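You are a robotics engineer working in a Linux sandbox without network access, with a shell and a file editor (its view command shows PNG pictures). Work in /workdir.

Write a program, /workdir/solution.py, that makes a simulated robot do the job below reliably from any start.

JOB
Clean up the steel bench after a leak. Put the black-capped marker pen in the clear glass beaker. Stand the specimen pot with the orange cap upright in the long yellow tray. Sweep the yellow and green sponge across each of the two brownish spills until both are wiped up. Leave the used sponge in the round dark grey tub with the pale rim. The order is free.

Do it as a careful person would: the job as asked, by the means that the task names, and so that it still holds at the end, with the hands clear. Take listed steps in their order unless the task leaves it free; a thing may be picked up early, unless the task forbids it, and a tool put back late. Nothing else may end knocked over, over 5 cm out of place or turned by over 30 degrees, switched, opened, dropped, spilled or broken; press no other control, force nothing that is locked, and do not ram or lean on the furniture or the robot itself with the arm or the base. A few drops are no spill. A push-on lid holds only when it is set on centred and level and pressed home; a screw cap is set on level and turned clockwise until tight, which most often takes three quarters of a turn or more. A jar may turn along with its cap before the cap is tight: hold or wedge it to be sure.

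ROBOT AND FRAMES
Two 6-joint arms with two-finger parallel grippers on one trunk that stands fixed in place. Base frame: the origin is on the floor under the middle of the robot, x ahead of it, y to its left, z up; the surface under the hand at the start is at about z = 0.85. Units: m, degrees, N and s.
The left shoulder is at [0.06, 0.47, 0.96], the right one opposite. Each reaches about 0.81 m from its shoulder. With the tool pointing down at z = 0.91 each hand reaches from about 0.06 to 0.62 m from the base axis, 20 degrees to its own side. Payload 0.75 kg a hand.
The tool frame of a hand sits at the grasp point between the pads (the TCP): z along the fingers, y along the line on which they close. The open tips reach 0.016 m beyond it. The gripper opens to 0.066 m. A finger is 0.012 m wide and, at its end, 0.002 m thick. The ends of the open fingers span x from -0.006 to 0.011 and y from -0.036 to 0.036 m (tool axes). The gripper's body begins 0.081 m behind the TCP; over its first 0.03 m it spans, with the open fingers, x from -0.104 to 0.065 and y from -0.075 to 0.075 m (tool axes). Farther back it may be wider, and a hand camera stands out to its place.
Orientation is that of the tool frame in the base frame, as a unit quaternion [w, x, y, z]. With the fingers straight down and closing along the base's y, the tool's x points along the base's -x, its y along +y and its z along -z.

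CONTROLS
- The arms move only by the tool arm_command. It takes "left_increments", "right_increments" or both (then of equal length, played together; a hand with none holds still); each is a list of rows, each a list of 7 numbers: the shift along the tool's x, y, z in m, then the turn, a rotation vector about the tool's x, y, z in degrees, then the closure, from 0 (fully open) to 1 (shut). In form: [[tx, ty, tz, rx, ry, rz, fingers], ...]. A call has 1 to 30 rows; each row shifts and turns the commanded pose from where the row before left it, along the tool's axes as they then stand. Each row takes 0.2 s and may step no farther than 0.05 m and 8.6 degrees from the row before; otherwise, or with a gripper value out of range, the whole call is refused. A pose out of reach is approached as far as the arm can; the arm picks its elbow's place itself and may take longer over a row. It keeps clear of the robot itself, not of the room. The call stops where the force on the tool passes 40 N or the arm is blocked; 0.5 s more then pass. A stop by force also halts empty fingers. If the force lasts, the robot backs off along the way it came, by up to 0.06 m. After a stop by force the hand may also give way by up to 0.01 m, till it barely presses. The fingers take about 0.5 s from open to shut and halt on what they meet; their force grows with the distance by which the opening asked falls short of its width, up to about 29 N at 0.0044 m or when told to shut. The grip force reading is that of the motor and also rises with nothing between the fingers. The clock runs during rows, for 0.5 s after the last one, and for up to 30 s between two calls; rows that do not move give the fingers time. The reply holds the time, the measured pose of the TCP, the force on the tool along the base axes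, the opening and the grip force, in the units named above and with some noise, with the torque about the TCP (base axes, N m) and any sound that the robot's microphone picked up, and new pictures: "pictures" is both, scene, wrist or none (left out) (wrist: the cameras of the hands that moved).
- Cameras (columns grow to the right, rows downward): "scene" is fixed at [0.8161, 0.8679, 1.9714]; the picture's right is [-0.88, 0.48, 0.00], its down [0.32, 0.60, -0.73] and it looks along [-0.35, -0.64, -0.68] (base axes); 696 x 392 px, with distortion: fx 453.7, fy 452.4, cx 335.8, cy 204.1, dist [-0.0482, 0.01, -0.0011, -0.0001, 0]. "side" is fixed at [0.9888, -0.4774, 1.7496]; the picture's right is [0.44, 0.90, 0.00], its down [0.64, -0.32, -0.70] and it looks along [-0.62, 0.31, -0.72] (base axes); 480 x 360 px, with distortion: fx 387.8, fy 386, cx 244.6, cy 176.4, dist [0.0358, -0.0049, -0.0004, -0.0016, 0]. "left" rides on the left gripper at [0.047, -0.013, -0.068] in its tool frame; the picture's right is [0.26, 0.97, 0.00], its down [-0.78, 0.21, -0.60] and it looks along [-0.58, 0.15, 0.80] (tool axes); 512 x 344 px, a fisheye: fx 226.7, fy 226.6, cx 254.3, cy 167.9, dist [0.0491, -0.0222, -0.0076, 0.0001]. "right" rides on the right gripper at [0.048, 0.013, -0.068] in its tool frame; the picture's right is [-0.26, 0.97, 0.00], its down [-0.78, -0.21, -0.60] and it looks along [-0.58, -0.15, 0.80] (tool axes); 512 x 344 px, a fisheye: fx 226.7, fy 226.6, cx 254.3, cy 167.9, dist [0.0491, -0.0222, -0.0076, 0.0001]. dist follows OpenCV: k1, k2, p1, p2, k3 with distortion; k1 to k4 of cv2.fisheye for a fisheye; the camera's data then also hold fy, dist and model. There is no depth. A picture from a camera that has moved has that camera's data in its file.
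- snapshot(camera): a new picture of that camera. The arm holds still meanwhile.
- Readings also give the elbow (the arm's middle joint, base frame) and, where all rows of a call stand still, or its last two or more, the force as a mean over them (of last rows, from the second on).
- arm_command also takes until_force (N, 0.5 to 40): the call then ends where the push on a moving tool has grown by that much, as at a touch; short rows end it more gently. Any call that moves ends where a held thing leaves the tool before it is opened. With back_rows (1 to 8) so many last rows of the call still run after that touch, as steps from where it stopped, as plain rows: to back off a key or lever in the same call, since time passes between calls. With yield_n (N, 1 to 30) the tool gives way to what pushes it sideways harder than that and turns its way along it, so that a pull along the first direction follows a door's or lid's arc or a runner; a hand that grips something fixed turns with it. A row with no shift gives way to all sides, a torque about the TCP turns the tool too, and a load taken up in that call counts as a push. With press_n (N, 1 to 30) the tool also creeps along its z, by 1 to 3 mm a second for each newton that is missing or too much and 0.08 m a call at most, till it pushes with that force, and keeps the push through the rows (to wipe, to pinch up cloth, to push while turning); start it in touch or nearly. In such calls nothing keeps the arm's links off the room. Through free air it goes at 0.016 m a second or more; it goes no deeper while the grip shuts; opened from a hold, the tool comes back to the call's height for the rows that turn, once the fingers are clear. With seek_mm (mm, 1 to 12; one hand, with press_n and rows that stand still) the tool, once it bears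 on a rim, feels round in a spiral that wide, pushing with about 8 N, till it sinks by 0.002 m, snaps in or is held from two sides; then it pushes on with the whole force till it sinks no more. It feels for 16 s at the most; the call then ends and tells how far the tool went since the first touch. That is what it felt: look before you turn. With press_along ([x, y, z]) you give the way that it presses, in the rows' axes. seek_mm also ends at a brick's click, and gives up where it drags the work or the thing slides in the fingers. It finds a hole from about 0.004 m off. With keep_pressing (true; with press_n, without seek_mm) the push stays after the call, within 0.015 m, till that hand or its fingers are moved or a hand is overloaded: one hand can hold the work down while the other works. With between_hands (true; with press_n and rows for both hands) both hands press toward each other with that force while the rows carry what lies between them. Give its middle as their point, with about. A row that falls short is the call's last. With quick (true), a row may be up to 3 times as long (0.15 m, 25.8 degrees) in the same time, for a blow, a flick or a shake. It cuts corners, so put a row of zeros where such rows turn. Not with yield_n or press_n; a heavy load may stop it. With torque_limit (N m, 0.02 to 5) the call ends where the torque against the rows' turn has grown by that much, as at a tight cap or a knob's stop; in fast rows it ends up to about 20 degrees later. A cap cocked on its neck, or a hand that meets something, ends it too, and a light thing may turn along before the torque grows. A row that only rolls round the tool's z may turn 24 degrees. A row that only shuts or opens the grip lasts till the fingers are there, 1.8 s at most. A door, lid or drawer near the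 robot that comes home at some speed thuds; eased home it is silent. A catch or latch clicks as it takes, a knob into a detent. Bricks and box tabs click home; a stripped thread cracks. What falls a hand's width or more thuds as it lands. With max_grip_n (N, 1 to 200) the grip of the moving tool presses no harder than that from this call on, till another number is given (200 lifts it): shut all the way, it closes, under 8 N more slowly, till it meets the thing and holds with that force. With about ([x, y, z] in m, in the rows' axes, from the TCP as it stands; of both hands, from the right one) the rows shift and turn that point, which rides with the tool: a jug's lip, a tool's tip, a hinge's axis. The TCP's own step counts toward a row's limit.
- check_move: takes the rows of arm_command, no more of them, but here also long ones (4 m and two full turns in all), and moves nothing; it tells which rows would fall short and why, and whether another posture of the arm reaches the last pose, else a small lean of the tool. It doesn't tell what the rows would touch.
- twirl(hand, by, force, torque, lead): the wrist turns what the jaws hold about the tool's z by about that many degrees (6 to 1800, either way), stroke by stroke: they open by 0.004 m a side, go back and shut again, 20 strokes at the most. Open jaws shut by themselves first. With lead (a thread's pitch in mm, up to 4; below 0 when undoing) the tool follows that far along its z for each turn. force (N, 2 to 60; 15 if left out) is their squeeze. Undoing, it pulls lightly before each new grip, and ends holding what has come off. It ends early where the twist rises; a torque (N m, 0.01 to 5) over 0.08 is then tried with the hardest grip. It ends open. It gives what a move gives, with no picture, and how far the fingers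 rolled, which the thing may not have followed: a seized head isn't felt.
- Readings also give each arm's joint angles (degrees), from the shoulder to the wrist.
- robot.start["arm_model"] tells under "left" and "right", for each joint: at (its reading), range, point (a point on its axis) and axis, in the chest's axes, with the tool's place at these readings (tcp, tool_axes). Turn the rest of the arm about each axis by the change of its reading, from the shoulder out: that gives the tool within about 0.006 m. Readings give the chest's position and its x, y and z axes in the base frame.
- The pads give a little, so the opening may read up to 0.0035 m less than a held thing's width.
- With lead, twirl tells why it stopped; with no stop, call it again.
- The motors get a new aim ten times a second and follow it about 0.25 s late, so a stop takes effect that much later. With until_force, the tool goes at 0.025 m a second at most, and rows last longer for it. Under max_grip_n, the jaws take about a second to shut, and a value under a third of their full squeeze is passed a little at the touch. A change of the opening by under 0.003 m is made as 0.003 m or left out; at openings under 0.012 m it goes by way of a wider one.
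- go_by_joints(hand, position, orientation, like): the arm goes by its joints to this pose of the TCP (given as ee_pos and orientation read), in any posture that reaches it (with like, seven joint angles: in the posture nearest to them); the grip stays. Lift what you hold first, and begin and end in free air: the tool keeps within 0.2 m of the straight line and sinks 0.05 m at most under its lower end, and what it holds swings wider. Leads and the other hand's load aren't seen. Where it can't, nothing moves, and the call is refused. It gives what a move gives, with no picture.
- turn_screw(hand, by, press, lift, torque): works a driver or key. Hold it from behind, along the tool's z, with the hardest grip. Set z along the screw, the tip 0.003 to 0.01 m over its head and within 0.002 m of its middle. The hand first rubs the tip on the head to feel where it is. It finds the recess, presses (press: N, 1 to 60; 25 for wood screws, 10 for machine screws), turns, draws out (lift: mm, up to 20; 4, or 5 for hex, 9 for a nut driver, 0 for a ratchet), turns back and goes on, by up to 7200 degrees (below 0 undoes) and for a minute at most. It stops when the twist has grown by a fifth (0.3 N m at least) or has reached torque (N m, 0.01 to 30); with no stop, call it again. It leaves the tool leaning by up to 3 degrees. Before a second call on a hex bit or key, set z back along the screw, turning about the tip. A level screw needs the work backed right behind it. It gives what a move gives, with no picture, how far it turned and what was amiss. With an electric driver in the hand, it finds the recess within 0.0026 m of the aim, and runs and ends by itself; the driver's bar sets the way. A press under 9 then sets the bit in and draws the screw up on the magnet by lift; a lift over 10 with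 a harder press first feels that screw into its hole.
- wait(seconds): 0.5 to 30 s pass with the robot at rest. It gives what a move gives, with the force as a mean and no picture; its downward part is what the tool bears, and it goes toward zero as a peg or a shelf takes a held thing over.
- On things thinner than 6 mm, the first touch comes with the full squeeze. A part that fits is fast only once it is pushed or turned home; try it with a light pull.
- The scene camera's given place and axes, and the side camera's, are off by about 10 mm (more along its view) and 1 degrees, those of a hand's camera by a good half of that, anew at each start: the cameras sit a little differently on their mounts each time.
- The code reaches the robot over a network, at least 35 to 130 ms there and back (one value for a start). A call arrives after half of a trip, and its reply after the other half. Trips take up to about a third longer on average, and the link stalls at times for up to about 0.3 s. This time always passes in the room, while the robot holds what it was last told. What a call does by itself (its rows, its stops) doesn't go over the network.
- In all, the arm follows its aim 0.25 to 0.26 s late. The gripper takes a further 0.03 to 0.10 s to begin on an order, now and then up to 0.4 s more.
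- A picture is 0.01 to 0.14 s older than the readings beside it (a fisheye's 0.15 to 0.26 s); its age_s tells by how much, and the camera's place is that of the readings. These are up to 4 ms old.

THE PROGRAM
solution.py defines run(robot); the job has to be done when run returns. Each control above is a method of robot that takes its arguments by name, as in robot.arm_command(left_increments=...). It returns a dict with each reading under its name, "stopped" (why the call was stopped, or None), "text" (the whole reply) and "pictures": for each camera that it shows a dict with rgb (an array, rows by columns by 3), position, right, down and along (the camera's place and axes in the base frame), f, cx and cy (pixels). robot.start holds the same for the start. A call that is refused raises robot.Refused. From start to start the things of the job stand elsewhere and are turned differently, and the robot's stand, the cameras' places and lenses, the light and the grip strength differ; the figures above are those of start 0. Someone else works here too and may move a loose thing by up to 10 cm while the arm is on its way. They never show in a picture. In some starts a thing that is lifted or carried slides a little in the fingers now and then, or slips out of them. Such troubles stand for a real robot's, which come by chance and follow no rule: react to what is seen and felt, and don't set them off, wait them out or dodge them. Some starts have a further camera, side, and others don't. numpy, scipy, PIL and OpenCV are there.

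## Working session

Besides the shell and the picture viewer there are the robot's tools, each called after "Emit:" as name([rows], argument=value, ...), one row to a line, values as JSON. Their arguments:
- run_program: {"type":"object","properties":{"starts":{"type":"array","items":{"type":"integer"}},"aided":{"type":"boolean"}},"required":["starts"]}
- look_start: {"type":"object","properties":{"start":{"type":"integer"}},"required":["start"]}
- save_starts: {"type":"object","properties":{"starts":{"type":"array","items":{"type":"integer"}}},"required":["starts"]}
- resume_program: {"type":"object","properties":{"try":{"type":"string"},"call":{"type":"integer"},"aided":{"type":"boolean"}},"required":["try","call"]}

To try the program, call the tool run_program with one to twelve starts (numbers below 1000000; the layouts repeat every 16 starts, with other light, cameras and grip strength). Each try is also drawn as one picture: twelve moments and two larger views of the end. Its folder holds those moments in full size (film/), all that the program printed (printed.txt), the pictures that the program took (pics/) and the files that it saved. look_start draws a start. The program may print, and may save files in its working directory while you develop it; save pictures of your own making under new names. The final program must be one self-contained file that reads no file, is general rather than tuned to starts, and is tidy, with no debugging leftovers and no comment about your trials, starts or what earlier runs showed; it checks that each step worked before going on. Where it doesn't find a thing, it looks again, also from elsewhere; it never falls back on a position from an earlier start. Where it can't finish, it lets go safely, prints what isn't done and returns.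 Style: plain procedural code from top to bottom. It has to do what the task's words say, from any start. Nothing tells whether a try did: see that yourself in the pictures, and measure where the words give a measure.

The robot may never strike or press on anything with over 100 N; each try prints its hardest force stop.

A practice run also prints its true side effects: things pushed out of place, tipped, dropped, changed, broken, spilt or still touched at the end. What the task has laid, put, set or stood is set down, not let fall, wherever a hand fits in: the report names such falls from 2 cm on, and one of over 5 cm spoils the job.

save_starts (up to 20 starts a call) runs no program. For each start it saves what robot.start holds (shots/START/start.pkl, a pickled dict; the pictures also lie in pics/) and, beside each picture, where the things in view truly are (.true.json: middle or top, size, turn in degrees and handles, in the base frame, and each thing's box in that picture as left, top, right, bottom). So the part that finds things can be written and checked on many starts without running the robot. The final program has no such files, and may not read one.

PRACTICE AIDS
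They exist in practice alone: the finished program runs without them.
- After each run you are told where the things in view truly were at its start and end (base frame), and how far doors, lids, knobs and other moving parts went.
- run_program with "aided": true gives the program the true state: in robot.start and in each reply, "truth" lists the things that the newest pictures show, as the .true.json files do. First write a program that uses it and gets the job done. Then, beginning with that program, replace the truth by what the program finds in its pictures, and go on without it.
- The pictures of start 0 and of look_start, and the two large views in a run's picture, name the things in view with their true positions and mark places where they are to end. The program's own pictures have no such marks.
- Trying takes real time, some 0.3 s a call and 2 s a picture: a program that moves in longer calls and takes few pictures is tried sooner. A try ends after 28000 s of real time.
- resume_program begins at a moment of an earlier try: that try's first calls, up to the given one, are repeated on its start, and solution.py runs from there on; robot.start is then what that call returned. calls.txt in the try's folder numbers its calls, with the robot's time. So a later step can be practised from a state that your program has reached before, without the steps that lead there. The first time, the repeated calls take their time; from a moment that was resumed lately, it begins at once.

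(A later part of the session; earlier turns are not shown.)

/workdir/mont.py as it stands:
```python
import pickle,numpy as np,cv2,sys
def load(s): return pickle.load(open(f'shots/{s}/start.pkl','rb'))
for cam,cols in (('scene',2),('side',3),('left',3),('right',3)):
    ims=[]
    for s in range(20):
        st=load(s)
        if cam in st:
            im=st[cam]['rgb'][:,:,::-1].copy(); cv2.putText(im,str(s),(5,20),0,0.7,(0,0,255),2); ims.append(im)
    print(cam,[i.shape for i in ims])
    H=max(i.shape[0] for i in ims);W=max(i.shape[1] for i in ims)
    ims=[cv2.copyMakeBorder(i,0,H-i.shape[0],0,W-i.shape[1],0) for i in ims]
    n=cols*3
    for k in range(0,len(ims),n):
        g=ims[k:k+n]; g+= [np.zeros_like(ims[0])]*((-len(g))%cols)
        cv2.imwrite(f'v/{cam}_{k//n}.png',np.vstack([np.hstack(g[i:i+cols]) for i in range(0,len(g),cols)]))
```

```bash
cd /workdir; sed -i "s/def load(s): return pickle.load(open(f'shots\/{s}\/start.pkl','rb'))/def load(s): return pickle.load(open(f'shots\/{s}\/start.pkl','rb'))['pictures']/" mont.py; python3 mont.py; cat > dump.py <<'E'
import json,pickle,numpy as np,sys,glob
for s in map(int,sys.argv[1:]):
    st=pickle.load(open(f'/workdir/shots/{s}/start.pkl','rb'))
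    T={}
    for f in glob.glob(f'/workdir/shots/{s}/pics/*.true.json'):
        for t in json.load(open(f))['things']:
            T[t['name']]=t
    P=st['pictures']
    print(s,'scene',P['scene']['position'],'side',P['side']['position'] if 'side' in P else None, st['left_ee_pos'],st['right_ee_pos'],st['chest position'],st['arm_model']['left']['point'][1])
    for n in sorted(T):
        if 'tube' in n: continue
        t=T[n]; print('   ',n,*[f'{k}={v}' for k,v in t.items() if k not in('name','box','tilt')])
E
python3 dump.py $(seq 0 19)
```

```text
scene [(392, 696, 3), (392, 696, 3), (392, 696, 3), (392, 696, 3), (392, 696, 3), (392, 696, 3), (392, 696, 3), (392, 696, 3), (392, 696, 3), (392, 696, 3), (392, 696, 3), (392, 696, 3), (392, 696, 3), (392, 696, 3), (392, 696, 3), (392, 696, 3), (392, 696, 3), (392, 696, 3), (392, 696, 3), (392, 696, 3)]
side [(360, 480, 3), (360, 480, 3), (360, 480, 3), (360, 480, 3), (360, 480, 3), (360, 480, 3), (360, 480, 3), (360, 480, 3), (360, 480, 3), (360, 480, 3), (360, 480, 3), (360, 480, 3), (360, 480, 3), (360, 480, 3), (360, 480, 3), (360, 480, 3), (360, 480, 3), (360, 480, 3), (360, 480, 3), (360, 480, 3)]
left [(344, 512, 3), (344, 512, 3), (344, 512, 3), (344, 512, 3), (344, 512, 3), (344, 512, 3), (344, 512, 3), (344, 512, 3), (344, 512, 3), (344, 512, 3), (344, 512, 3), (344, 512, 3), (344, 512, 3), (344, 512, 3), (344, 512, 3), (344, 512, 3), (344, 512, 3), (344, 512, 3), (344, 512, 3), (344, 512, 3)]
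right [(344, 512, 3), (344, 512, 3), (344, 512, 3), (344, 512, 3), (344, 512, 3), (344, 512, 3), (344, 512, 3), (344, 512, 3), (344, 512, 3), (344, 512, 3), (344, 512, 3), (344, 512, 3), (344, 512, 3), (344, 512, 3), (344, 512, 3), (344, 512, 3), (344, 512, 3), (344, 512, 3), (344, 512, 3), (344, 512, 3)]
0 scene [0.8161 0.8679 1.9714] side [ 0.9888 -0.4774  1.7496] [0.2682, 0.1105, 1.1762] [0.2716, -0.1024, 1.177] [-0.0001, -0.0001, 0.96] [0.06, 0.47, 0.0]
    drip tray top=[0.296, 0.364, 0.854] size=[0.234, 0.05] yaw=-81.0
    lab beaker centre=[0.447, 0.298, 0.897] size=[0.075, 0.071, 0.095] yaw=23.0 foot_top_z=[0.85, 0.945]
    marker pen centre=[0.412, 0.147, 0.859] size=[0.135, 0.02, 0.018] yaw=177.0 foot_top_z=[0.85, 0.868]
    pot cap centre=[0.305, -0.13, 0.915] size=[0.042, 0.042, 0.013] yaw=90.0 foot_top_z=[0.908, 0.921]
    specimen pot centre=[0.305, -0.13, 0.884] size=[0.036, 0.034, 0.068] yaw=90.0 foot_top_z=[0.85, 0.918]
    sponge centre=[0.322, 0.069, 0.866] corners=[[0.29, 0.112, 0.853], [0.294, 0.023, 0.853], [0.354, 0.026, 0.853], [0.35, 0.115, 0.879]] top_z=0.882
    waste tub centre=[0.393, -0.514, 0.92] size=[0.216, 0.211, 0.14] yaw=-9.0 foot_top_z=[0.85, 0.99]
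    yellow drip tray centre=[0.296, 0.366, 0.871] size=[0.243, 0.056, 0.042] yaw=-81.0 foot_top_z=[0.85, 0.892]
1 scene [0.3056 1.0336 1.9998] side [ 1.1439 -0.2922  1.7729] [0.3063, 0.1782, 1.1768] [0.3002, -0.4704, 1.1582] [0.0001, 0.0, 0.9601] [0.06, 0.47, 0.0]
    drip tray top=[0.424, 0.465, 0.854] size=[0.234, 0.05] yaw=25.0
    lab beaker centre=[0.542, 0.328, 0.897] size=[0.075, 0.071, 0.095] yaw=5.0 foot_top_z=[0.85, 0.945]
    marker pen centre=[0.489, 0.152, 0.859] size=[0.135, 0.02, 0.018] yaw=-51.0 foot_top_z=[0.85, 0.868]
    pot cap centre=[0.355, -0.08, 0.915] size=[0.042, 0.042, 0.013] yaw=90.0 foot_top_z=[0.908, 0.921]
    specimen pot centre=[0.355, -0.08, 0.884] size=[0.036, 0.034, 0.068] yaw=90.0 foot_top_z=[0.85, 0.918]
    sponge centre=[0.38, 0.169, 0.866] corners=[[0.338, 0.135, 0.867], [0.396, 0.117, 0.853], [0.422, 0.203, 0.853], [0.364, 0.221, 0.853]] top_z=0.882
    waste tub centre=[0.44, -0.464, 0.92] size=[0.216, 0.211, 0.14] yaw=62.0 foot_top_z=[0.85, 0.99]
    wire loop centre=[0.631, -0.378, 0.96] size=[0.008, 0.008, 0.204] yaw=90.0 foot_top_z=[0.858, 1.062]
2 scene [0.3549 0.8828 1.6228] side [ 0.3589 -0.8668  1.7746] [0.2654, 0.1191, 1.1765] [0.3005, -0.4704, 1.1585] [-0.0, 0.0001, 0.96] [0.06, 0.47, 0.0]
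    drip tray top=[0.395, 0.427, 0.854] size=[0.234, 0.05] yaw=-107.0
    incubator switch centre=[0.7, -0.65, 1.111] handles=[[0.7, -0.65, 1.117]] moves=turns axis=[0.0, 0.0, -1.0] pivot=[0.7, -0.65, 1.1] now=0.0 shut_open=[0.0, 90.0]
    lab beaker centre=[0.523, 0.225, 0.897] size=[0.075, 0.071, 0.095] yaw=-7.0 foot_top_z=[0.85, 0.945]
    loop stand centre=[0.625, -0.4, 0.872] size=[0.09, 0.044, 0.045] yaw=-90.0 foot_top_z=[0.85, 0.895]
    marker pen centre=[0.488, 0.088, 0.859] size=[0.135, 0.02, 0.018] yaw=-178.0 foot_top_z=[0.85, 0.868]
    pot cap centre=[0.355, -0.08, 0.915] size=[0.042, 0.042, 0.013] yaw=90.0 foot_top_z=[0.908, 0.921]
    specimen pot centre=[0.355, -0.08, 0.884] size=[0.036, 0.034, 0.068] yaw=90.0 foot_top_z=[0.85, 0.918]
    sponge centre=[0.386, 0.209, 0.866] corners=[[0.339, 0.183, 0.879], [0.392, 0.155, 0.853], [0.433, 0.235, 0.853], [0.38, 0.263, 0.853]] top_z=0.882
    waste tub centre=[0.418, -0.486, 0.92] size=[0.216, 0.211, 0.14] yaw=-41.0 foot_top_z=[0.85, 0.99]
    wire loop centre=[0.631, -0.378, 0.96] size=[0.008, 0.008, 0.204] yaw=90.0 foot_top_z=[0.858, 1.062]
3 scene [-0.1356 -0.66    1.8402] side [ 1.0287 -0.1094  1.8407] [0.3007, 0.1882, 1.1773] [0.3001, -0.4699, 1.1585] [0.0002, 0.0001, 0.96] [0.06, 0.47, 0.0]
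    drip tray top=[0.329, 0.488, 0.854] size=[0.234, 0.05] yaw=95.0
    incubator switch centre=[0.6, -0.65, 1.111] handles=[[0.6, -0.65, 1.117]] moves=turns axis=[0.0, 0.0, -1.0] pivot=[0.6, -0.65, 1.1] now=0.0 shut_open=[0.0, 90.0]
    lab beaker centre=[0.374, 0.286, 0.897] size=[0.075, 0.071, 0.095] yaw=-47.0 foot_top_z=[0.85, 0.945]
    marker pen centre=[0.431, 0.082, 0.859] size=[0.135, 0.02, 0.018] yaw=92.0 foot_top_z=[0.85, 0.868]
    specimen pot centre=[0.255, -0.08, 0.884] size=[0.036, 0.034, 0.068] yaw=90.0 foot_top_z=[0.85, 0.918]
    sponge centre=[0.327, 0.156, 0.866] corners=[[0.283, 0.125, 0.853], [0.339, 0.103, 0.867], [0.371, 0.187, 0.879], [0.315, 0.209, 0.853]] top_z=0.882
    waste tub centre=[0.325, -0.476, 0.92] size=[0.216, 0.211, 0.14] yaw=172.0 foot_top_z=[0.85, 0.99]
    wire loop centre=[0.531, -0.378, 0.96] size=[0.008, 0.008, 0.204] yaw=90.0 foot_top_z=[0.858, 1.062]
4 scene [0.6159 0.5837 1.8285] side [ 0.4673 -0.6319  1.8662] [0.3004, 0.47, 1.1729] [0.2609, -0.1269, 1.1766] [0.0001, 0.0001, 0.96] [0.06, 0.47, 0.0]
    drip tray top=[0.455, 0.293, 0.854] size=[0.234, 0.05] yaw=87.0
    lab beaker centre=[0.555, 0.263, 0.897] size=[0.075, 0.071, 0.095] yaw=62.0 foot_top_z=[0.85, 0.945]
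    marker pen centre=[0.574, 0.113, 0.859] size=[0.135, 0.02, 0.018] yaw=-39.0 foot_top_z=[0.85, 0.868]
    pot cap centre=[0.405, -0.13, 0.915] size=[0.042, 0.042, 0.013] yaw=90.0 foot_top_z=[0.908, 0.921]
    specimen pot centre=[0.405, -0.13, 0.884] size=[0.036, 0.034, 0.068] yaw=90.0 foot_top_z=[0.85, 0.918]
    sponge centre=[0.425, 0.084, 0.866] corners=[[0.371, 0.089, 0.853], [0.441, 0.033, 0.853], [0.479, 0.08, 0.853], [0.409, 0.136, 0.867]] top_z=0.882
    waste tub centre=[0.488, -0.411, 0.92] size=[0.216, 0.211, 0.14] yaw=79.0 foot_top_z=[0.85, 0.99]
    yellow drip tray centre=[0.455, 0.292, 0.871] size=[0.243, 0.056, 0.042] yaw=87.0 foot_top_z=[0.85, 0.892]
5 scene [ 0.9311 -0.1808  1.894 ] side [ 0.3961 -0.7133  1.8932] [0.2636, 0.122, 1.1762] [0.3006, -0.4704, 1.1581] [0.0, 0.0, 0.9601] [0.06, 0.47, 0.0]
    drip tray top=[0.297, 0.407, 0.854] size=[0.234, 0.05] yaw=95.0
    incubator switch centre=[0.6, -0.65, 1.111] handles=[[0.6, -0.65, 1.117]] moves=turns axis=[0.0, 0.0, -1.0] pivot=[0.6, -0.65, 1.1] now=0.0 shut_open=[0.0, 90.0]
    lab beaker centre=[0.42, 0.335, 0.897] size=[0.075, 0.071, 0.095] yaw=-84.0 foot_top_z=[0.85, 0.945]
    loop stand centre=[0.525, -0.4, 0.872] size=[0.09, 0.044, 0.045] yaw=-90.0 foot_top_z=[0.85, 0.895]
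    marker pen centre=[0.442, 0.175, 0.859] size=[0.135, 0.02, 0.018] yaw=114.0 foot_top_z=[0.85, 0.868]
    pot cap centre=[0.255, -0.08, 0.915] size=[0.042, 0.042, 0.013] yaw=90.0 foot_top_z=[0.908, 0.921]
    specimen pot centre=[0.255, -0.08, 0.884] size=[0.036, 0.034, 0.068] yaw=90.0 foot_top_z=[0.85, 0.918]
    sponge centre=[0.304, 0.155, 0.866] corners=[[0.262, 0.121, 0.867], [0.319, 0.103, 0.853], [0.346, 0.189, 0.853], [0.289, 0.207, 0.853]] top_z=0.882
    waste tub centre=[0.335, -0.471, 0.92] size=[0.216, 0.211, 0.14] yaw=-58.0 foot_top_z=[0.85, 0.99]
    wire loop centre=[0.531, -0.378, 0.96] size=[0.008, 0.008, 0.204] yaw=90.0 foot_top_z=[0.858, 1.062]
6 scene [ 1.2458 -0.6357  1.7753] side [0.7384 0.7653 1.6   ] [0.2924, 0.2002, 1.1774] [0.3003, -0.4699, 1.1587] [-0.0002, 0.0001, 0.9599] [0.06, 0.47, 0.0]
    drip tray top=[0.299, 0.473, 0.854] size=[0.234, 0.05] yaw=144.0
    incubator switch centre=[0.6, -0.65, 1.111] handles=[[0.6, -0.65, 1.117]] moves=turns axis=[0.0, 0.0, -1.0] pivot=[0.6, -0.65, 1.1] now=0.0 shut_open=[0.0, 90.0]
    lab beaker centre=[0.373, 0.305, 0.897] size=[0.075, 0.071, 0.095] yaw=41.0 foot_top_z=[0.85, 0.945]
    marker pen centre=[0.419, 0.162, 0.859] size=[0.135, 0.02, 0.018] yaw=-92.0 foot_top_z=[0.85, 0.868]
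    specimen pot centre=[0.255, -0.08, 0.884] size=[0.036, 0.034, 0.068] yaw=90.0 foot_top_z=[0.85, 0.918]
    sponge centre=[0.292, 0.135, 0.866] corners=[[0.239, 0.142, 0.879], [0.265, 0.088, 0.853], [0.345, 0.128, 0.853], [0.319, 0.182, 0.867]] top_z=0.882
    waste tub centre=[0.324, -0.398, 0.92] size=[0.216, 0.211, 0.14] yaw=-98.0 foot_top_z=[0.85, 0.99]
    wire loop centre=[0.531, -0.378, 0.96] size=[0.008, 0.008, 0.204] yaw=90.0 foot_top_z=[0.858, 1.062]
7 scene [0.8719 0.643  1.5874] side [ 1.1038 -0.2609  1.7223] [0.3007, 0.4697, 1.1748] [0.3071, -0.1783, 1.1772] [0.0, -0.0001, 0.9601] [0.06, 0.47, 0.0]
    drip tray top=[0.362, 0.316, 0.854] size=[0.234, 0.05] yaw=68.0
    lab beaker centre=[0.518, 0.272, 0.897] size=[0.075, 0.071, 0.095] yaw=-121.0 foot_top_z=[0.85, 0.945]
    marker pen centre=[0.511, 0.071, 0.859] size=[0.135, 0.02, 0.018] yaw=-70.0 foot_top_z=[0.85, 0.868]
    pot cap centre=[0.62, 0.58, 0.915] size=[0.042, 0.042, 0.013] yaw=-85.0 foot_top_z=[0.908, 0.921]
    specimen pot centre=[0.62, 0.58, 0.884] size=[0.036, 0.034, 0.068] yaw=-85.0 foot_top_z=[0.85, 0.918]
    sponge centre=[0.396, 0.077, 0.866] corners=[[0.36, 0.117, 0.853], [0.373, 0.028, 0.853], [0.432, 0.037, 0.867], [0.419, 0.126, 0.879]] top_z=0.882
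    waste tub centre=[0.43, -0.472, 0.92] size=[0.216, 0.211, 0.14] yaw=83.0 foot_top_z=[0.85, 0.99]
    yellow drip tray centre=[0.361, 0.315, 0.871] size=[0.243, 0.056, 0.042] yaw=68.0 foot_top_z=[0.85, 0.892]
8 scene [0.7045 0.6923 1.7523] side [ 1.0603 -0.0992  1.8522] [0.3003, 0.4703, 1.1746] [0.2595, -0.13, 1.1765] [-0.0001, 0.0, 0.9599] [0.06, 0.47, 0.0]
    drip tray top=[0.388, 0.418, 0.854] size=[0.234, 0.05] yaw=-112.0
    lab beaker centre=[0.433, 0.225, 0.897] size=[0.075, 0.071, 0.095] yaw=132.0 foot_top_z=[0.85, 0.945]
    marker pen centre=[0.459, 0.075, 0.859] size=[0.135, 0.02, 0.018] yaw=-7.0 foot_top_z=[0.85, 0.868]
    pot cap centre=[0.57, 0.63, 0.915] size=[0.042, 0.042, 0.013] yaw=-85.0 foot_top_z=[0.908, 0.921]
    specimen pot centre=[0.57, 0.63, 0.884] size=[0.036, 0.034, 0.068] yaw=-85.0 foot_top_z=[0.85, 0.918]
    sponge centre=[0.303, 0.194, 0.866] corners=[[0.249, 0.195, 0.879], [0.323, 0.144, 0.853], [0.357, 0.193, 0.853], [0.283, 0.244, 0.867]] top_z=0.882
    waste tub centre=[0.385, -0.485, 0.92] size=[0.216, 0.211, 0.14] yaw=-107.0 foot_top_z=[0.85, 0.99]
    yellow drip tray centre=[0.388, 0.42, 0.871] size=[0.243, 0.056, 0.042] yaw=-112.0 foot_top_z=[0.85, 0.892]
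9 scene [ 0.9066 -0.1797  1.9052] side [0.8376 0.7474 1.5951] [0.3038, 0.2885, 1.1776] [0.3006, -0.4709, 1.1587] [-0.0001, -0.0002, 0.9599] [0.06, 0.47, 0.0]
    drip tray top=[0.256, 0.481, 0.854] size=[0.234, 0.05] yaw=-99.0
    incubator switch centre=[0.6, -0.6, 1.111] handles=[[0.6, -0.6, 1.117]] moves=turns axis=[0.0, 0.0, -1.0] pivot=[0.6, -0.6, 1.1] now=0.0 shut_open=[0.0, 90.0]
    lab beaker centre=[0.414, 0.422, 0.897] size=[0.075, 0.071, 0.095] yaw=140.0 foot_top_z=[0.85, 0.945]
    marker pen centre=[0.402, 0.242, 0.859] size=[0.135, 0.02, 0.018] yaw=96.0 foot_top_z=[0.85, 0.868]
    specimen pot centre=[0.255, -0.03, 0.884] size=[0.036, 0.034, 0.068] yaw=90.0 foot_top_z=[0.85, 0.918]
    sponge centre=[0.307, 0.22, 0.866] corners=[[0.253, 0.222, 0.853], [0.326, 0.17, 0.853], [0.361, 0.218, 0.853], [0.288, 0.27, 0.867]] top_z=0.882
    waste tub centre=[0.328, -0.425, 0.92] size=[0.216, 0.211, 0.14] yaw=117.0 foot_top_z=[0.85, 0.99]
    wire loop centre=[0.531, -0.328, 0.96] size=[0.008, 0.008, 0.204] yaw=90.0 foot_top_z=[0.858, 1.062]
10 scene [ 0.9704 -0.7085  1.6646] side [0.8591 0.1734 1.9376] [0.3002, 0.4705, 1.174] [0.2532, -0.1425, 1.1772] [0.0, 0.0, 0.9599] [0.06, 0.47, 0.0]
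    blood agar dish centre=[0.54, -0.15, 0.857] size=[0.087, 0.087, 0.014] yaw=-90.0 foot_top_z=[0.85, 0.864]
    drip tray top=[0.31, 0.363, 0.854] size=[0.234, 0.05] yaw=16.0
    lab beaker centre=[0.286, 0.232, 0.897] size=[0.075, 0.071, 0.095] yaw=-60.0 foot_top_z=[0.85, 0.945]
    marker pen centre=[0.458, 0.051, 0.859] size=[0.135, 0.02, 0.018] yaw=-179.0 foot_top_z=[0.85, 0.868]
    petri dish lid centre=[0.535, -0.035, 0.861] size=[0.094, 0.094, 0.009] yaw=-65.0 foot_top_z=[0.857, 0.866]
    pot cap centre=[0.52, 0.63, 0.915] size=[0.042, 0.042, 0.013] yaw=-85.0 foot_top_z=[0.908, 0.921]
    specimen pot centre=[0.52, 0.63, 0.884] size=[0.036, 0.034, 0.068] yaw=-85.0 foot_top_z=[0.85, 0.918]
    sponge centre=[0.31, 0.125, 0.866] corners=[[0.26, 0.104, 0.853], [0.348, 0.087, 0.867], [0.36, 0.146, 0.853], [0.272, 0.163, 0.853]] top_z=0.882
    waste tub centre=[0.333, -0.574, 0.92] size=[0.216, 0.211, 0.14] yaw=56.0 foot_top_z=[0.85, 0.99]
    yellow drip tray centre=[0.308, 0.363, 0.871] size=[0.243, 0.056, 0.042] yaw=16.0 foot_top_z=[0.85, 0.892]
11 scene [ 0.7891 -0.6648  1.84  ] side [0.7441 0.3548 1.963 ] [0.2988, 0.1907, 1.1775] [0.3008, -0.4695, 1.1585] [-0.0, 0.0001, 0.9599] [0.06, 0.47, 0.0]
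    drip tray top=[0.286, 0.41, 0.854] size=[0.234, 0.05] yaw=88.0
    incubator switch centre=[0.6, -0.65, 1.111] handles=[[0.6, -0.65, 1.117]] moves=turns axis=[0.0, 0.0, -1.0] pivot=[0.6, -0.65, 1.1] now=0.0 shut_open=[0.0, 90.0]
    lab beaker centre=[0.384, 0.421, 0.897] size=[0.075, 0.071, 0.095] yaw=-174.0 foot_top_z=[0.85, 0.945]
    marker pen centre=[0.38, 0.13, 0.859] size=[0.135, 0.02, 0.018] yaw=-88.0 foot_top_z=[0.85, 0.868]
    specimen pot centre=[0.255, -0.08, 0.884] size=[0.036, 0.034, 0.068] yaw=90.0 foot_top_z=[0.85, 0.918]
    sponge centre=[0.242, 0.053, 0.866] corners=[[0.206, 0.093, 0.853], [0.219, 0.004, 0.853], [0.278, 0.013, 0.867], [0.265, 0.102, 0.879]] top_z=0.882
    waste tub centre=[0.336, -0.535, 0.92] size=[0.216, 0.211, 0.14] yaw=47.0 foot_top_z=[0.85, 0.99]
    wire loop centre=[0.531, -0.378, 0.96] size=[0.008, 0.008, 0.204] yaw=90.0 foot_top_z=[0.858, 1.062]
12 scene [ 0.3211 -1.0016  2.071 ] side [0.6245 0.7869 1.8211] [0.2942, 0.198, 1.1772] [0.3004, -0.4703, 1.1582] [-0.0001, -0.0001, 0.96] [0.06, 0.47, 0.0]
    drip tray top=[0.353, 0.534, 0.854] size=[0.234, 0.05] yaw=-74.0
    incubator switch centre=[0.65, -0.6, 1.111] handles=[[0.65, -0.6, 1.117]] moves=turns axis=[0.0, 0.0, -1.0] pivot=[0.65, -0.6, 1.1] now=0.0 shut_open=[0.0, 90.0]
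    lab beaker centre=[0.475, 0.27, 0.897] size=[0.075, 0.071, 0.095] yaw=55.0 foot_top_z=[0.85, 0.945]
    marker pen centre=[0.394, 0.204, 0.859] size=[0.135, 0.02, 0.018] yaw=90.0 foot_top_z=[0.85, 0.868]
    pot cap centre=[0.305, -0.03, 0.915] size=[0.042, 0.042, 0.013] yaw=90.0 foot_top_z=[0.908, 0.921]
    specimen pot centre=[0.305, -0.03, 0.884] size=[0.036, 0.034, 0.068] yaw=90.0 foot_top_z=[0.85, 0.918]
    sponge centre=[0.314, 0.276, 0.866] corners=[[0.275, 0.239, 0.879], [0.333, 0.226, 0.853], [0.353, 0.313, 0.853], [0.295, 0.326, 0.867]] top_z=0.882
    waste tub centre=[0.383, -0.422, 0.92] size=[0.216, 0.211, 0.14] yaw=24.0 foot_top_z=[0.85, 0.99]
    wire loop centre=[0.581, -0.328, 0.96] size=[0.008, 0.008, 0.204] yaw=90.0 foot_top_z=[0.858, 1.062]
13 scene [ 1.0544 -0.2659  1.7792] side [0.7165 0.7543 1.7697] [0.291, 0.3009, 1.1995] [0.3004, -0.4702, 1.1587] [0.0, -0.0, 0.9601] [0.06, 0.47, 0.0]
    drip tray top=[0.405, 0.492, 0.854] size=[0.234, 0.05] yaw=-94.0
    incubator door centre=[0.642, -0.646, 0.981] handles=[[0.597, -0.515, 0.982]] moves=turns axis=[0.0, 0.0, 1.0] pivot=[0.637, -0.81, 0.85] now=0.0 shut_open=[0.0, 110.0]
    incubator switch centre=[0.7, -0.55, 1.111] handles=[[0.7, -0.55, 1.117]] moves=turns axis=[0.0, 0.0, -1.0] pivot=[0.7, -0.55, 1.1] now=0.0 shut_open=[0.0, 90.0]
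    lab beaker centre=[0.51, 0.425, 0.897] size=[0.075, 0.071, 0.095] yaw=-166.0 foot_top_z=[0.85, 0.945]
    marker pen centre=[0.523, 0.294, 0.859] size=[0.135, 0.02, 0.018] yaw=35.0 foot_top_z=[0.85, 0.868]
    pot cap centre=[0.355, 0.02, 0.915] size=[0.042, 0.042, 0.013] yaw=90.0 foot_top_z=[0.908, 0.921]
    specimen pot centre=[0.355, 0.02, 0.884] size=[0.036, 0.034, 0.068] yaw=90.0 foot_top_z=[0.85, 0.918]
    sponge centre=[0.363, 0.286, 0.866] corners=[[0.312, 0.268, 0.853], [0.399, 0.246, 0.867], [0.414, 0.304, 0.853], [0.327, 0.326, 0.853]] top_z=0.882
    waste tub centre=[0.408, -0.331, 0.92] size=[0.216, 0.211, 0.14] yaw=75.0 foot_top_z=[0.85, 0.99]
    wire loop centre=[0.631, -0.278, 0.96] size=[0.008, 0.008, 0.204] yaw=90.0 foot_top_z=[0.858, 1.062]
    yellow drip tray centre=[0.405, 0.493, 0.871] size=[0.243, 0.056, 0.042] yaw=-94.0 foot_top_z=[0.85, 0.892]
14 scene [-0.211  -0.7398  1.8046] side [ 0.6841 -0.7697  1.8041] [0.3064, 0.1785, 1.1771] [0.3007, -0.4694, 1.1586] [-0.0002, -0.0001, 0.9602] [0.06, 0.47, 0.0]
    drip tray top=[0.282, 0.395, 0.854] size=[0.234, 0.05] yaw=76.0
    incubator switch centre=[0.6, -0.65, 1.111] handles=[[0.6, -0.65, 1.117]] moves=turns axis=[0.0, 0.0, -1.0] pivot=[0.6, -0.65, 1.1] now=0.0 shut_open=[0.0, 90.0]
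    lab beaker centre=[0.431, 0.424, 0.897] size=[0.075, 0.071, 0.095] yaw=66.0 foot_top_z=[0.85, 0.945]
    marker pen centre=[0.413, 0.129, 0.859] size=[0.135, 0.02, 0.018] yaw=-68.0 foot_top_z=[0.85, 0.868]
    specimen pot centre=[0.255, -0.08, 0.884] size=[0.036, 0.034, 0.068] yaw=90.0 foot_top_z=[0.85, 0.918]
    sponge centre=[0.266, 0.125, 0.866] corners=[[0.219, 0.152, 0.853], [0.223, 0.092, 0.853], [0.312, 0.098, 0.867], [0.309, 0.158, 0.853]] top_z=0.882
    waste tub centre=[0.331, -0.529, 0.92] size=[0.216, 0.211, 0.14] yaw=133.0 foot_top_z=[0.85, 0.99]
    wire loop centre=[0.531, -0.378, 0.96] size=[0.008, 0.008, 0.204] yaw=90.0 foot_top_z=[0.858, 1.062]
15 scene [ 0.59   -0.7422  1.8111] side [0.9439 0.2376 1.8119] [0.2678, 0.1126, 1.1763] [0.3002, -0.4706, 1.158] [-0.0001, -0.0001, 0.96] [0.06, 0.47, 0.0]
    drip tray top=[0.328, 0.411, 0.854] size=[0.234, 0.05] yaw=18.0
    incubator switch centre=[0.6, -0.65, 1.111] handles=[[0.6, -0.65, 1.117]] moves=turns axis=[0.0, 0.0, -1.0] pivot=[0.6, -0.65, 1.1] now=0.0 shut_open=[0.0, 90.0]
    lab beaker centre=[0.385, 0.254, 0.897] size=[0.075, 0.071, 0.095] yaw=36.0 foot_top_z=[0.85, 0.945]
    loop stand centre=[0.525, -0.4, 0.872] size=[0.09, 0.044, 0.045] yaw=-90.0 foot_top_z=[0.85, 0.895]
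    marker pen centre=[0.425, 0.1, 0.859] size=[0.135, 0.02, 0.018] yaw=-91.0 foot_top_z=[0.85, 0.868]
    pot cap centre=[0.255, -0.08, 0.915] size=[0.042, 0.042, 0.013] yaw=90.0 foot_top_z=[0.908, 0.921]
    specimen pot centre=[0.255, -0.08, 0.884] size=[0.036, 0.034, 0.068] yaw=90.0 foot_top_z=[0.85, 0.918]
    sponge centre=[0.325, 0.156, 0.866] corners=[[0.279, 0.185, 0.853], [0.281, 0.125, 0.867], [0.371, 0.127, 0.879], [0.369, 0.187, 0.853]] top_z=0.882
    waste tub centre=[0.333, -0.477, 0.92] size=[0.216, 0.211, 0.14] yaw=-27.0 foot_top_z=[0.85, 0.99]
    wire loop centre=[0.531, -0.378, 0.96] size=[0.008, 0.008, 0.204] yaw=90.0 foot_top_z=[0.858, 1.062]
16 scene [ 1.0733 -0.3725  1.7078] side [ 0.3088 -0.8622  1.7811] [0.3005, 0.4707, 1.1737] [0.2719, -0.1021, 1.1768] [-0.0001, 0.0, 0.9597] [0.06, 0.47, 0.0]
    drip tray top=[0.296, 0.364, 0.854] size=[0.234, 0.05] yaw=-81.0
    lab beaker centre=[0.447, 0.298, 0.897] size=[0.075, 0.071, 0.095] yaw=23.0 foot_top_z=[0.85, 0.945]
    marker pen centre=[0.412, 0.147, 0.859] size=[0.135, 0.02, 0.018] yaw=177.0 foot_top_z=[0.85, 0.868]
    petri dish lid centre=[0.59, -0.15, 0.861] size=[0.094, 0.094, 0.009] yaw=-90.0 foot_top_z=[0.857, 0.866]
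    pot cap centre=[0.57, 0.63, 0.915] size=[0.042, 0.042, 0.013] yaw=-85.0 foot_top_z=[0.908, 0.921]
    specimen pot centre=[0.57, 0.63, 0.884] size=[0.036, 0.034, 0.068] yaw=-85.0 foot_top_z=[0.85, 0.918]
    sponge centre=[0.322, 0.069, 0.866] corners=[[0.29, 0.112, 0.853], [0.294, 0.023, 0.853], [0.354, 0.026, 0.853], [0.35, 0.115, 0.879]] top_z=0.882
    waste tub centre=[0.393, -0.514, 0.92] size=[0.216, 0.211, 0.14] yaw=-9.0 foot_top_z=[0.85, 0.99]
    yellow drip tray centre=[0.296, 0.366, 0.871] size=[0.243, 0.056, 0.042] yaw=-81.0 foot_top_z=[0.85, 0.892]
17 scene [0.9268 0.7152 1.5934] side [ 0.8626 -0.8294  1.594 ] [0.2654, 0.1182, 1.1767] [0.3003, -0.4704, 1.158] [-0.0001, -0.0002, 0.9599] [0.06, 0.47, 0.0]
    drip tray top=[0.424, 0.465, 0.854] size=[0.234, 0.05] yaw=25.0
    incubator switch centre=[0.7, -0.65, 1.111] handles=[[0.7, -0.65, 1.117]] moves=turns axis=[0.0, 0.0, -1.0] pivot=[0.7, -0.65, 1.1] now=0.0 shut_open=[0.0, 90.0]
    lab beaker centre=[0.542, 0.328, 0.897] size=[0.075, 0.071, 0.095] yaw=5.0 foot_top_z=[0.85, 0.945]
    loop stand centre=[0.625, -0.4, 0.872] size=[0.09, 0.044, 0.045] yaw=-90.0 foot_top_z=[0.85, 0.895]
    marker pen centre=[0.489, 0.152, 0.859] size=[0.135, 0.02, 0.018] yaw=-51.0 foot_top_z=[0.85, 0.868]
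    pot cap centre=[0.355, -0.08, 0.915] size=[0.042, 0.042, 0.013] yaw=90.0 foot_top_z=[0.908, 0.921]
    specimen pot centre=[0.355, -0.08, 0.884] size=[0.036, 0.034, 0.068] yaw=90.0 foot_top_z=[0.85, 0.918]
    sponge centre=[0.38, 0.169, 0.866] corners=[[0.338, 0.135, 0.867], [0.396, 0.117, 0.853], [0.422, 0.203, 0.853], [0.364, 0.221, 0.853]] top_z=0.882
    waste tub centre=[0.44, -0.464, 0.92] size=[0.216, 0.211, 0.14] yaw=62.0 foot_top_z=[0.85, 0.99]
    wire loop centre=[0.631, -0.378, 0.96] size=[0.008, 0.008, 0.204] yaw=90.0 foot_top_z=[0.858, 1.062]
18 scene [0.4539 1.1587 1.8366] side [1.0503 0.5449 1.6522] [0.3041, 0.1825, 1.1769] [0.2734, -0.0981, 1.1764] [0.0002, 0.0, 0.96] [0.06, 0.47, 0.0]
    drip tray top=[0.395, 0.427, 0.854] size=[0.234, 0.05] yaw=-107.0
    lab beaker centre=[0.523, 0.225, 0.897] size=[0.075, 0.071, 0.095] yaw=-7.0 foot_top_z=[0.85, 0.945]
    marker pen centre=[0.488, 0.088, 0.859] size=[0.135, 0.02, 0.018] yaw=-178.0 foot_top_z=[0.85, 0.868]
    pot cap centre=[0.355, -0.08, 0.915] size=[0.042, 0.042, 0.013] yaw=90.0 foot_top_z=[0.908, 0.921]
    specimen pot centre=[0.355, -0.08, 0.884] size=[0.036, 0.034, 0.068] yaw=90.0 foot_top_z=[0.85, 0.918]
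    sponge centre=[0.386, 0.209, 0.866] corners=[[0.339, 0.183, 0.879], [0.392, 0.155, 0.853], [0.433, 0.235, 0.853], [0.38, 0.263, 0.853]] top_z=0.882
    waste tub centre=[0.418, -0.486, 0.92] size=[0.216, 0.211, 0.14] yaw=-41.0 foot_top_z=[0.85, 0.99]
    yellow drip tray centre=[0.395, 0.428, 0.871] size=[0.243, 0.056, 0.042] yaw=-107.0 foot_top_z=[0.85, 0.892]
19 scene [ 0.9027 -0.253   1.9188] side [-0.0221 -0.705   1.8506] [0.3072, 0.1769, 1.1772] [0.3004, -0.4707, 1.1585] [0.0001, -0.0, 0.9599] [0.06, 0.47, 0.0]
    drip tray top=[0.329, 0.488, 0.854] size=[0.234, 0.05] yaw=95.0
    incubator switch centre=[0.6, -0.65, 1.111] handles=[[0.6, -0.65, 1.117]] moves=turns axis=[0.0, 0.0, -1.0] pivot=[0.6, -0.65, 1.1] now=0.0 shut_open=[0.0, 90.0]
    lab beaker centre=[0.374, 0.286, 0.897] size=[0.075, 0.071, 0.095] yaw=-47.0 foot_top_z=[0.85, 0.945]
    marker pen centre=[0.431, 0.082, 0.859] size=[0.135, 0.02, 0.018] yaw=92.0 foot_top_z=[0.85, 0.868]
    specimen pot centre=[0.255, -0.08, 0.884] size=[0.036, 0.034, 0.068] yaw=90.0 foot_top_z=[0.85, 0.918]
    sponge centre=[0.327, 0.156, 0.866] corners=[[0.283, 0.125, 0.853], [0.339, 0.103, 0.867], [0.371, 0.187, 0.879], [0.315, 0.209, 0.853]] top_z=0.882
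    waste tub centre=[0.325, -0.476, 0.92] size=[0.216, 0.211, 0.14] yaw=172.0 foot_top_z=[0.85, 0.99]
    wire loop centre=[0.531, -0.378, 0.96] size=[0.008, 0.008, 0.204] yaw=90.0 foot_top_z=[0.858, 1.062]
```

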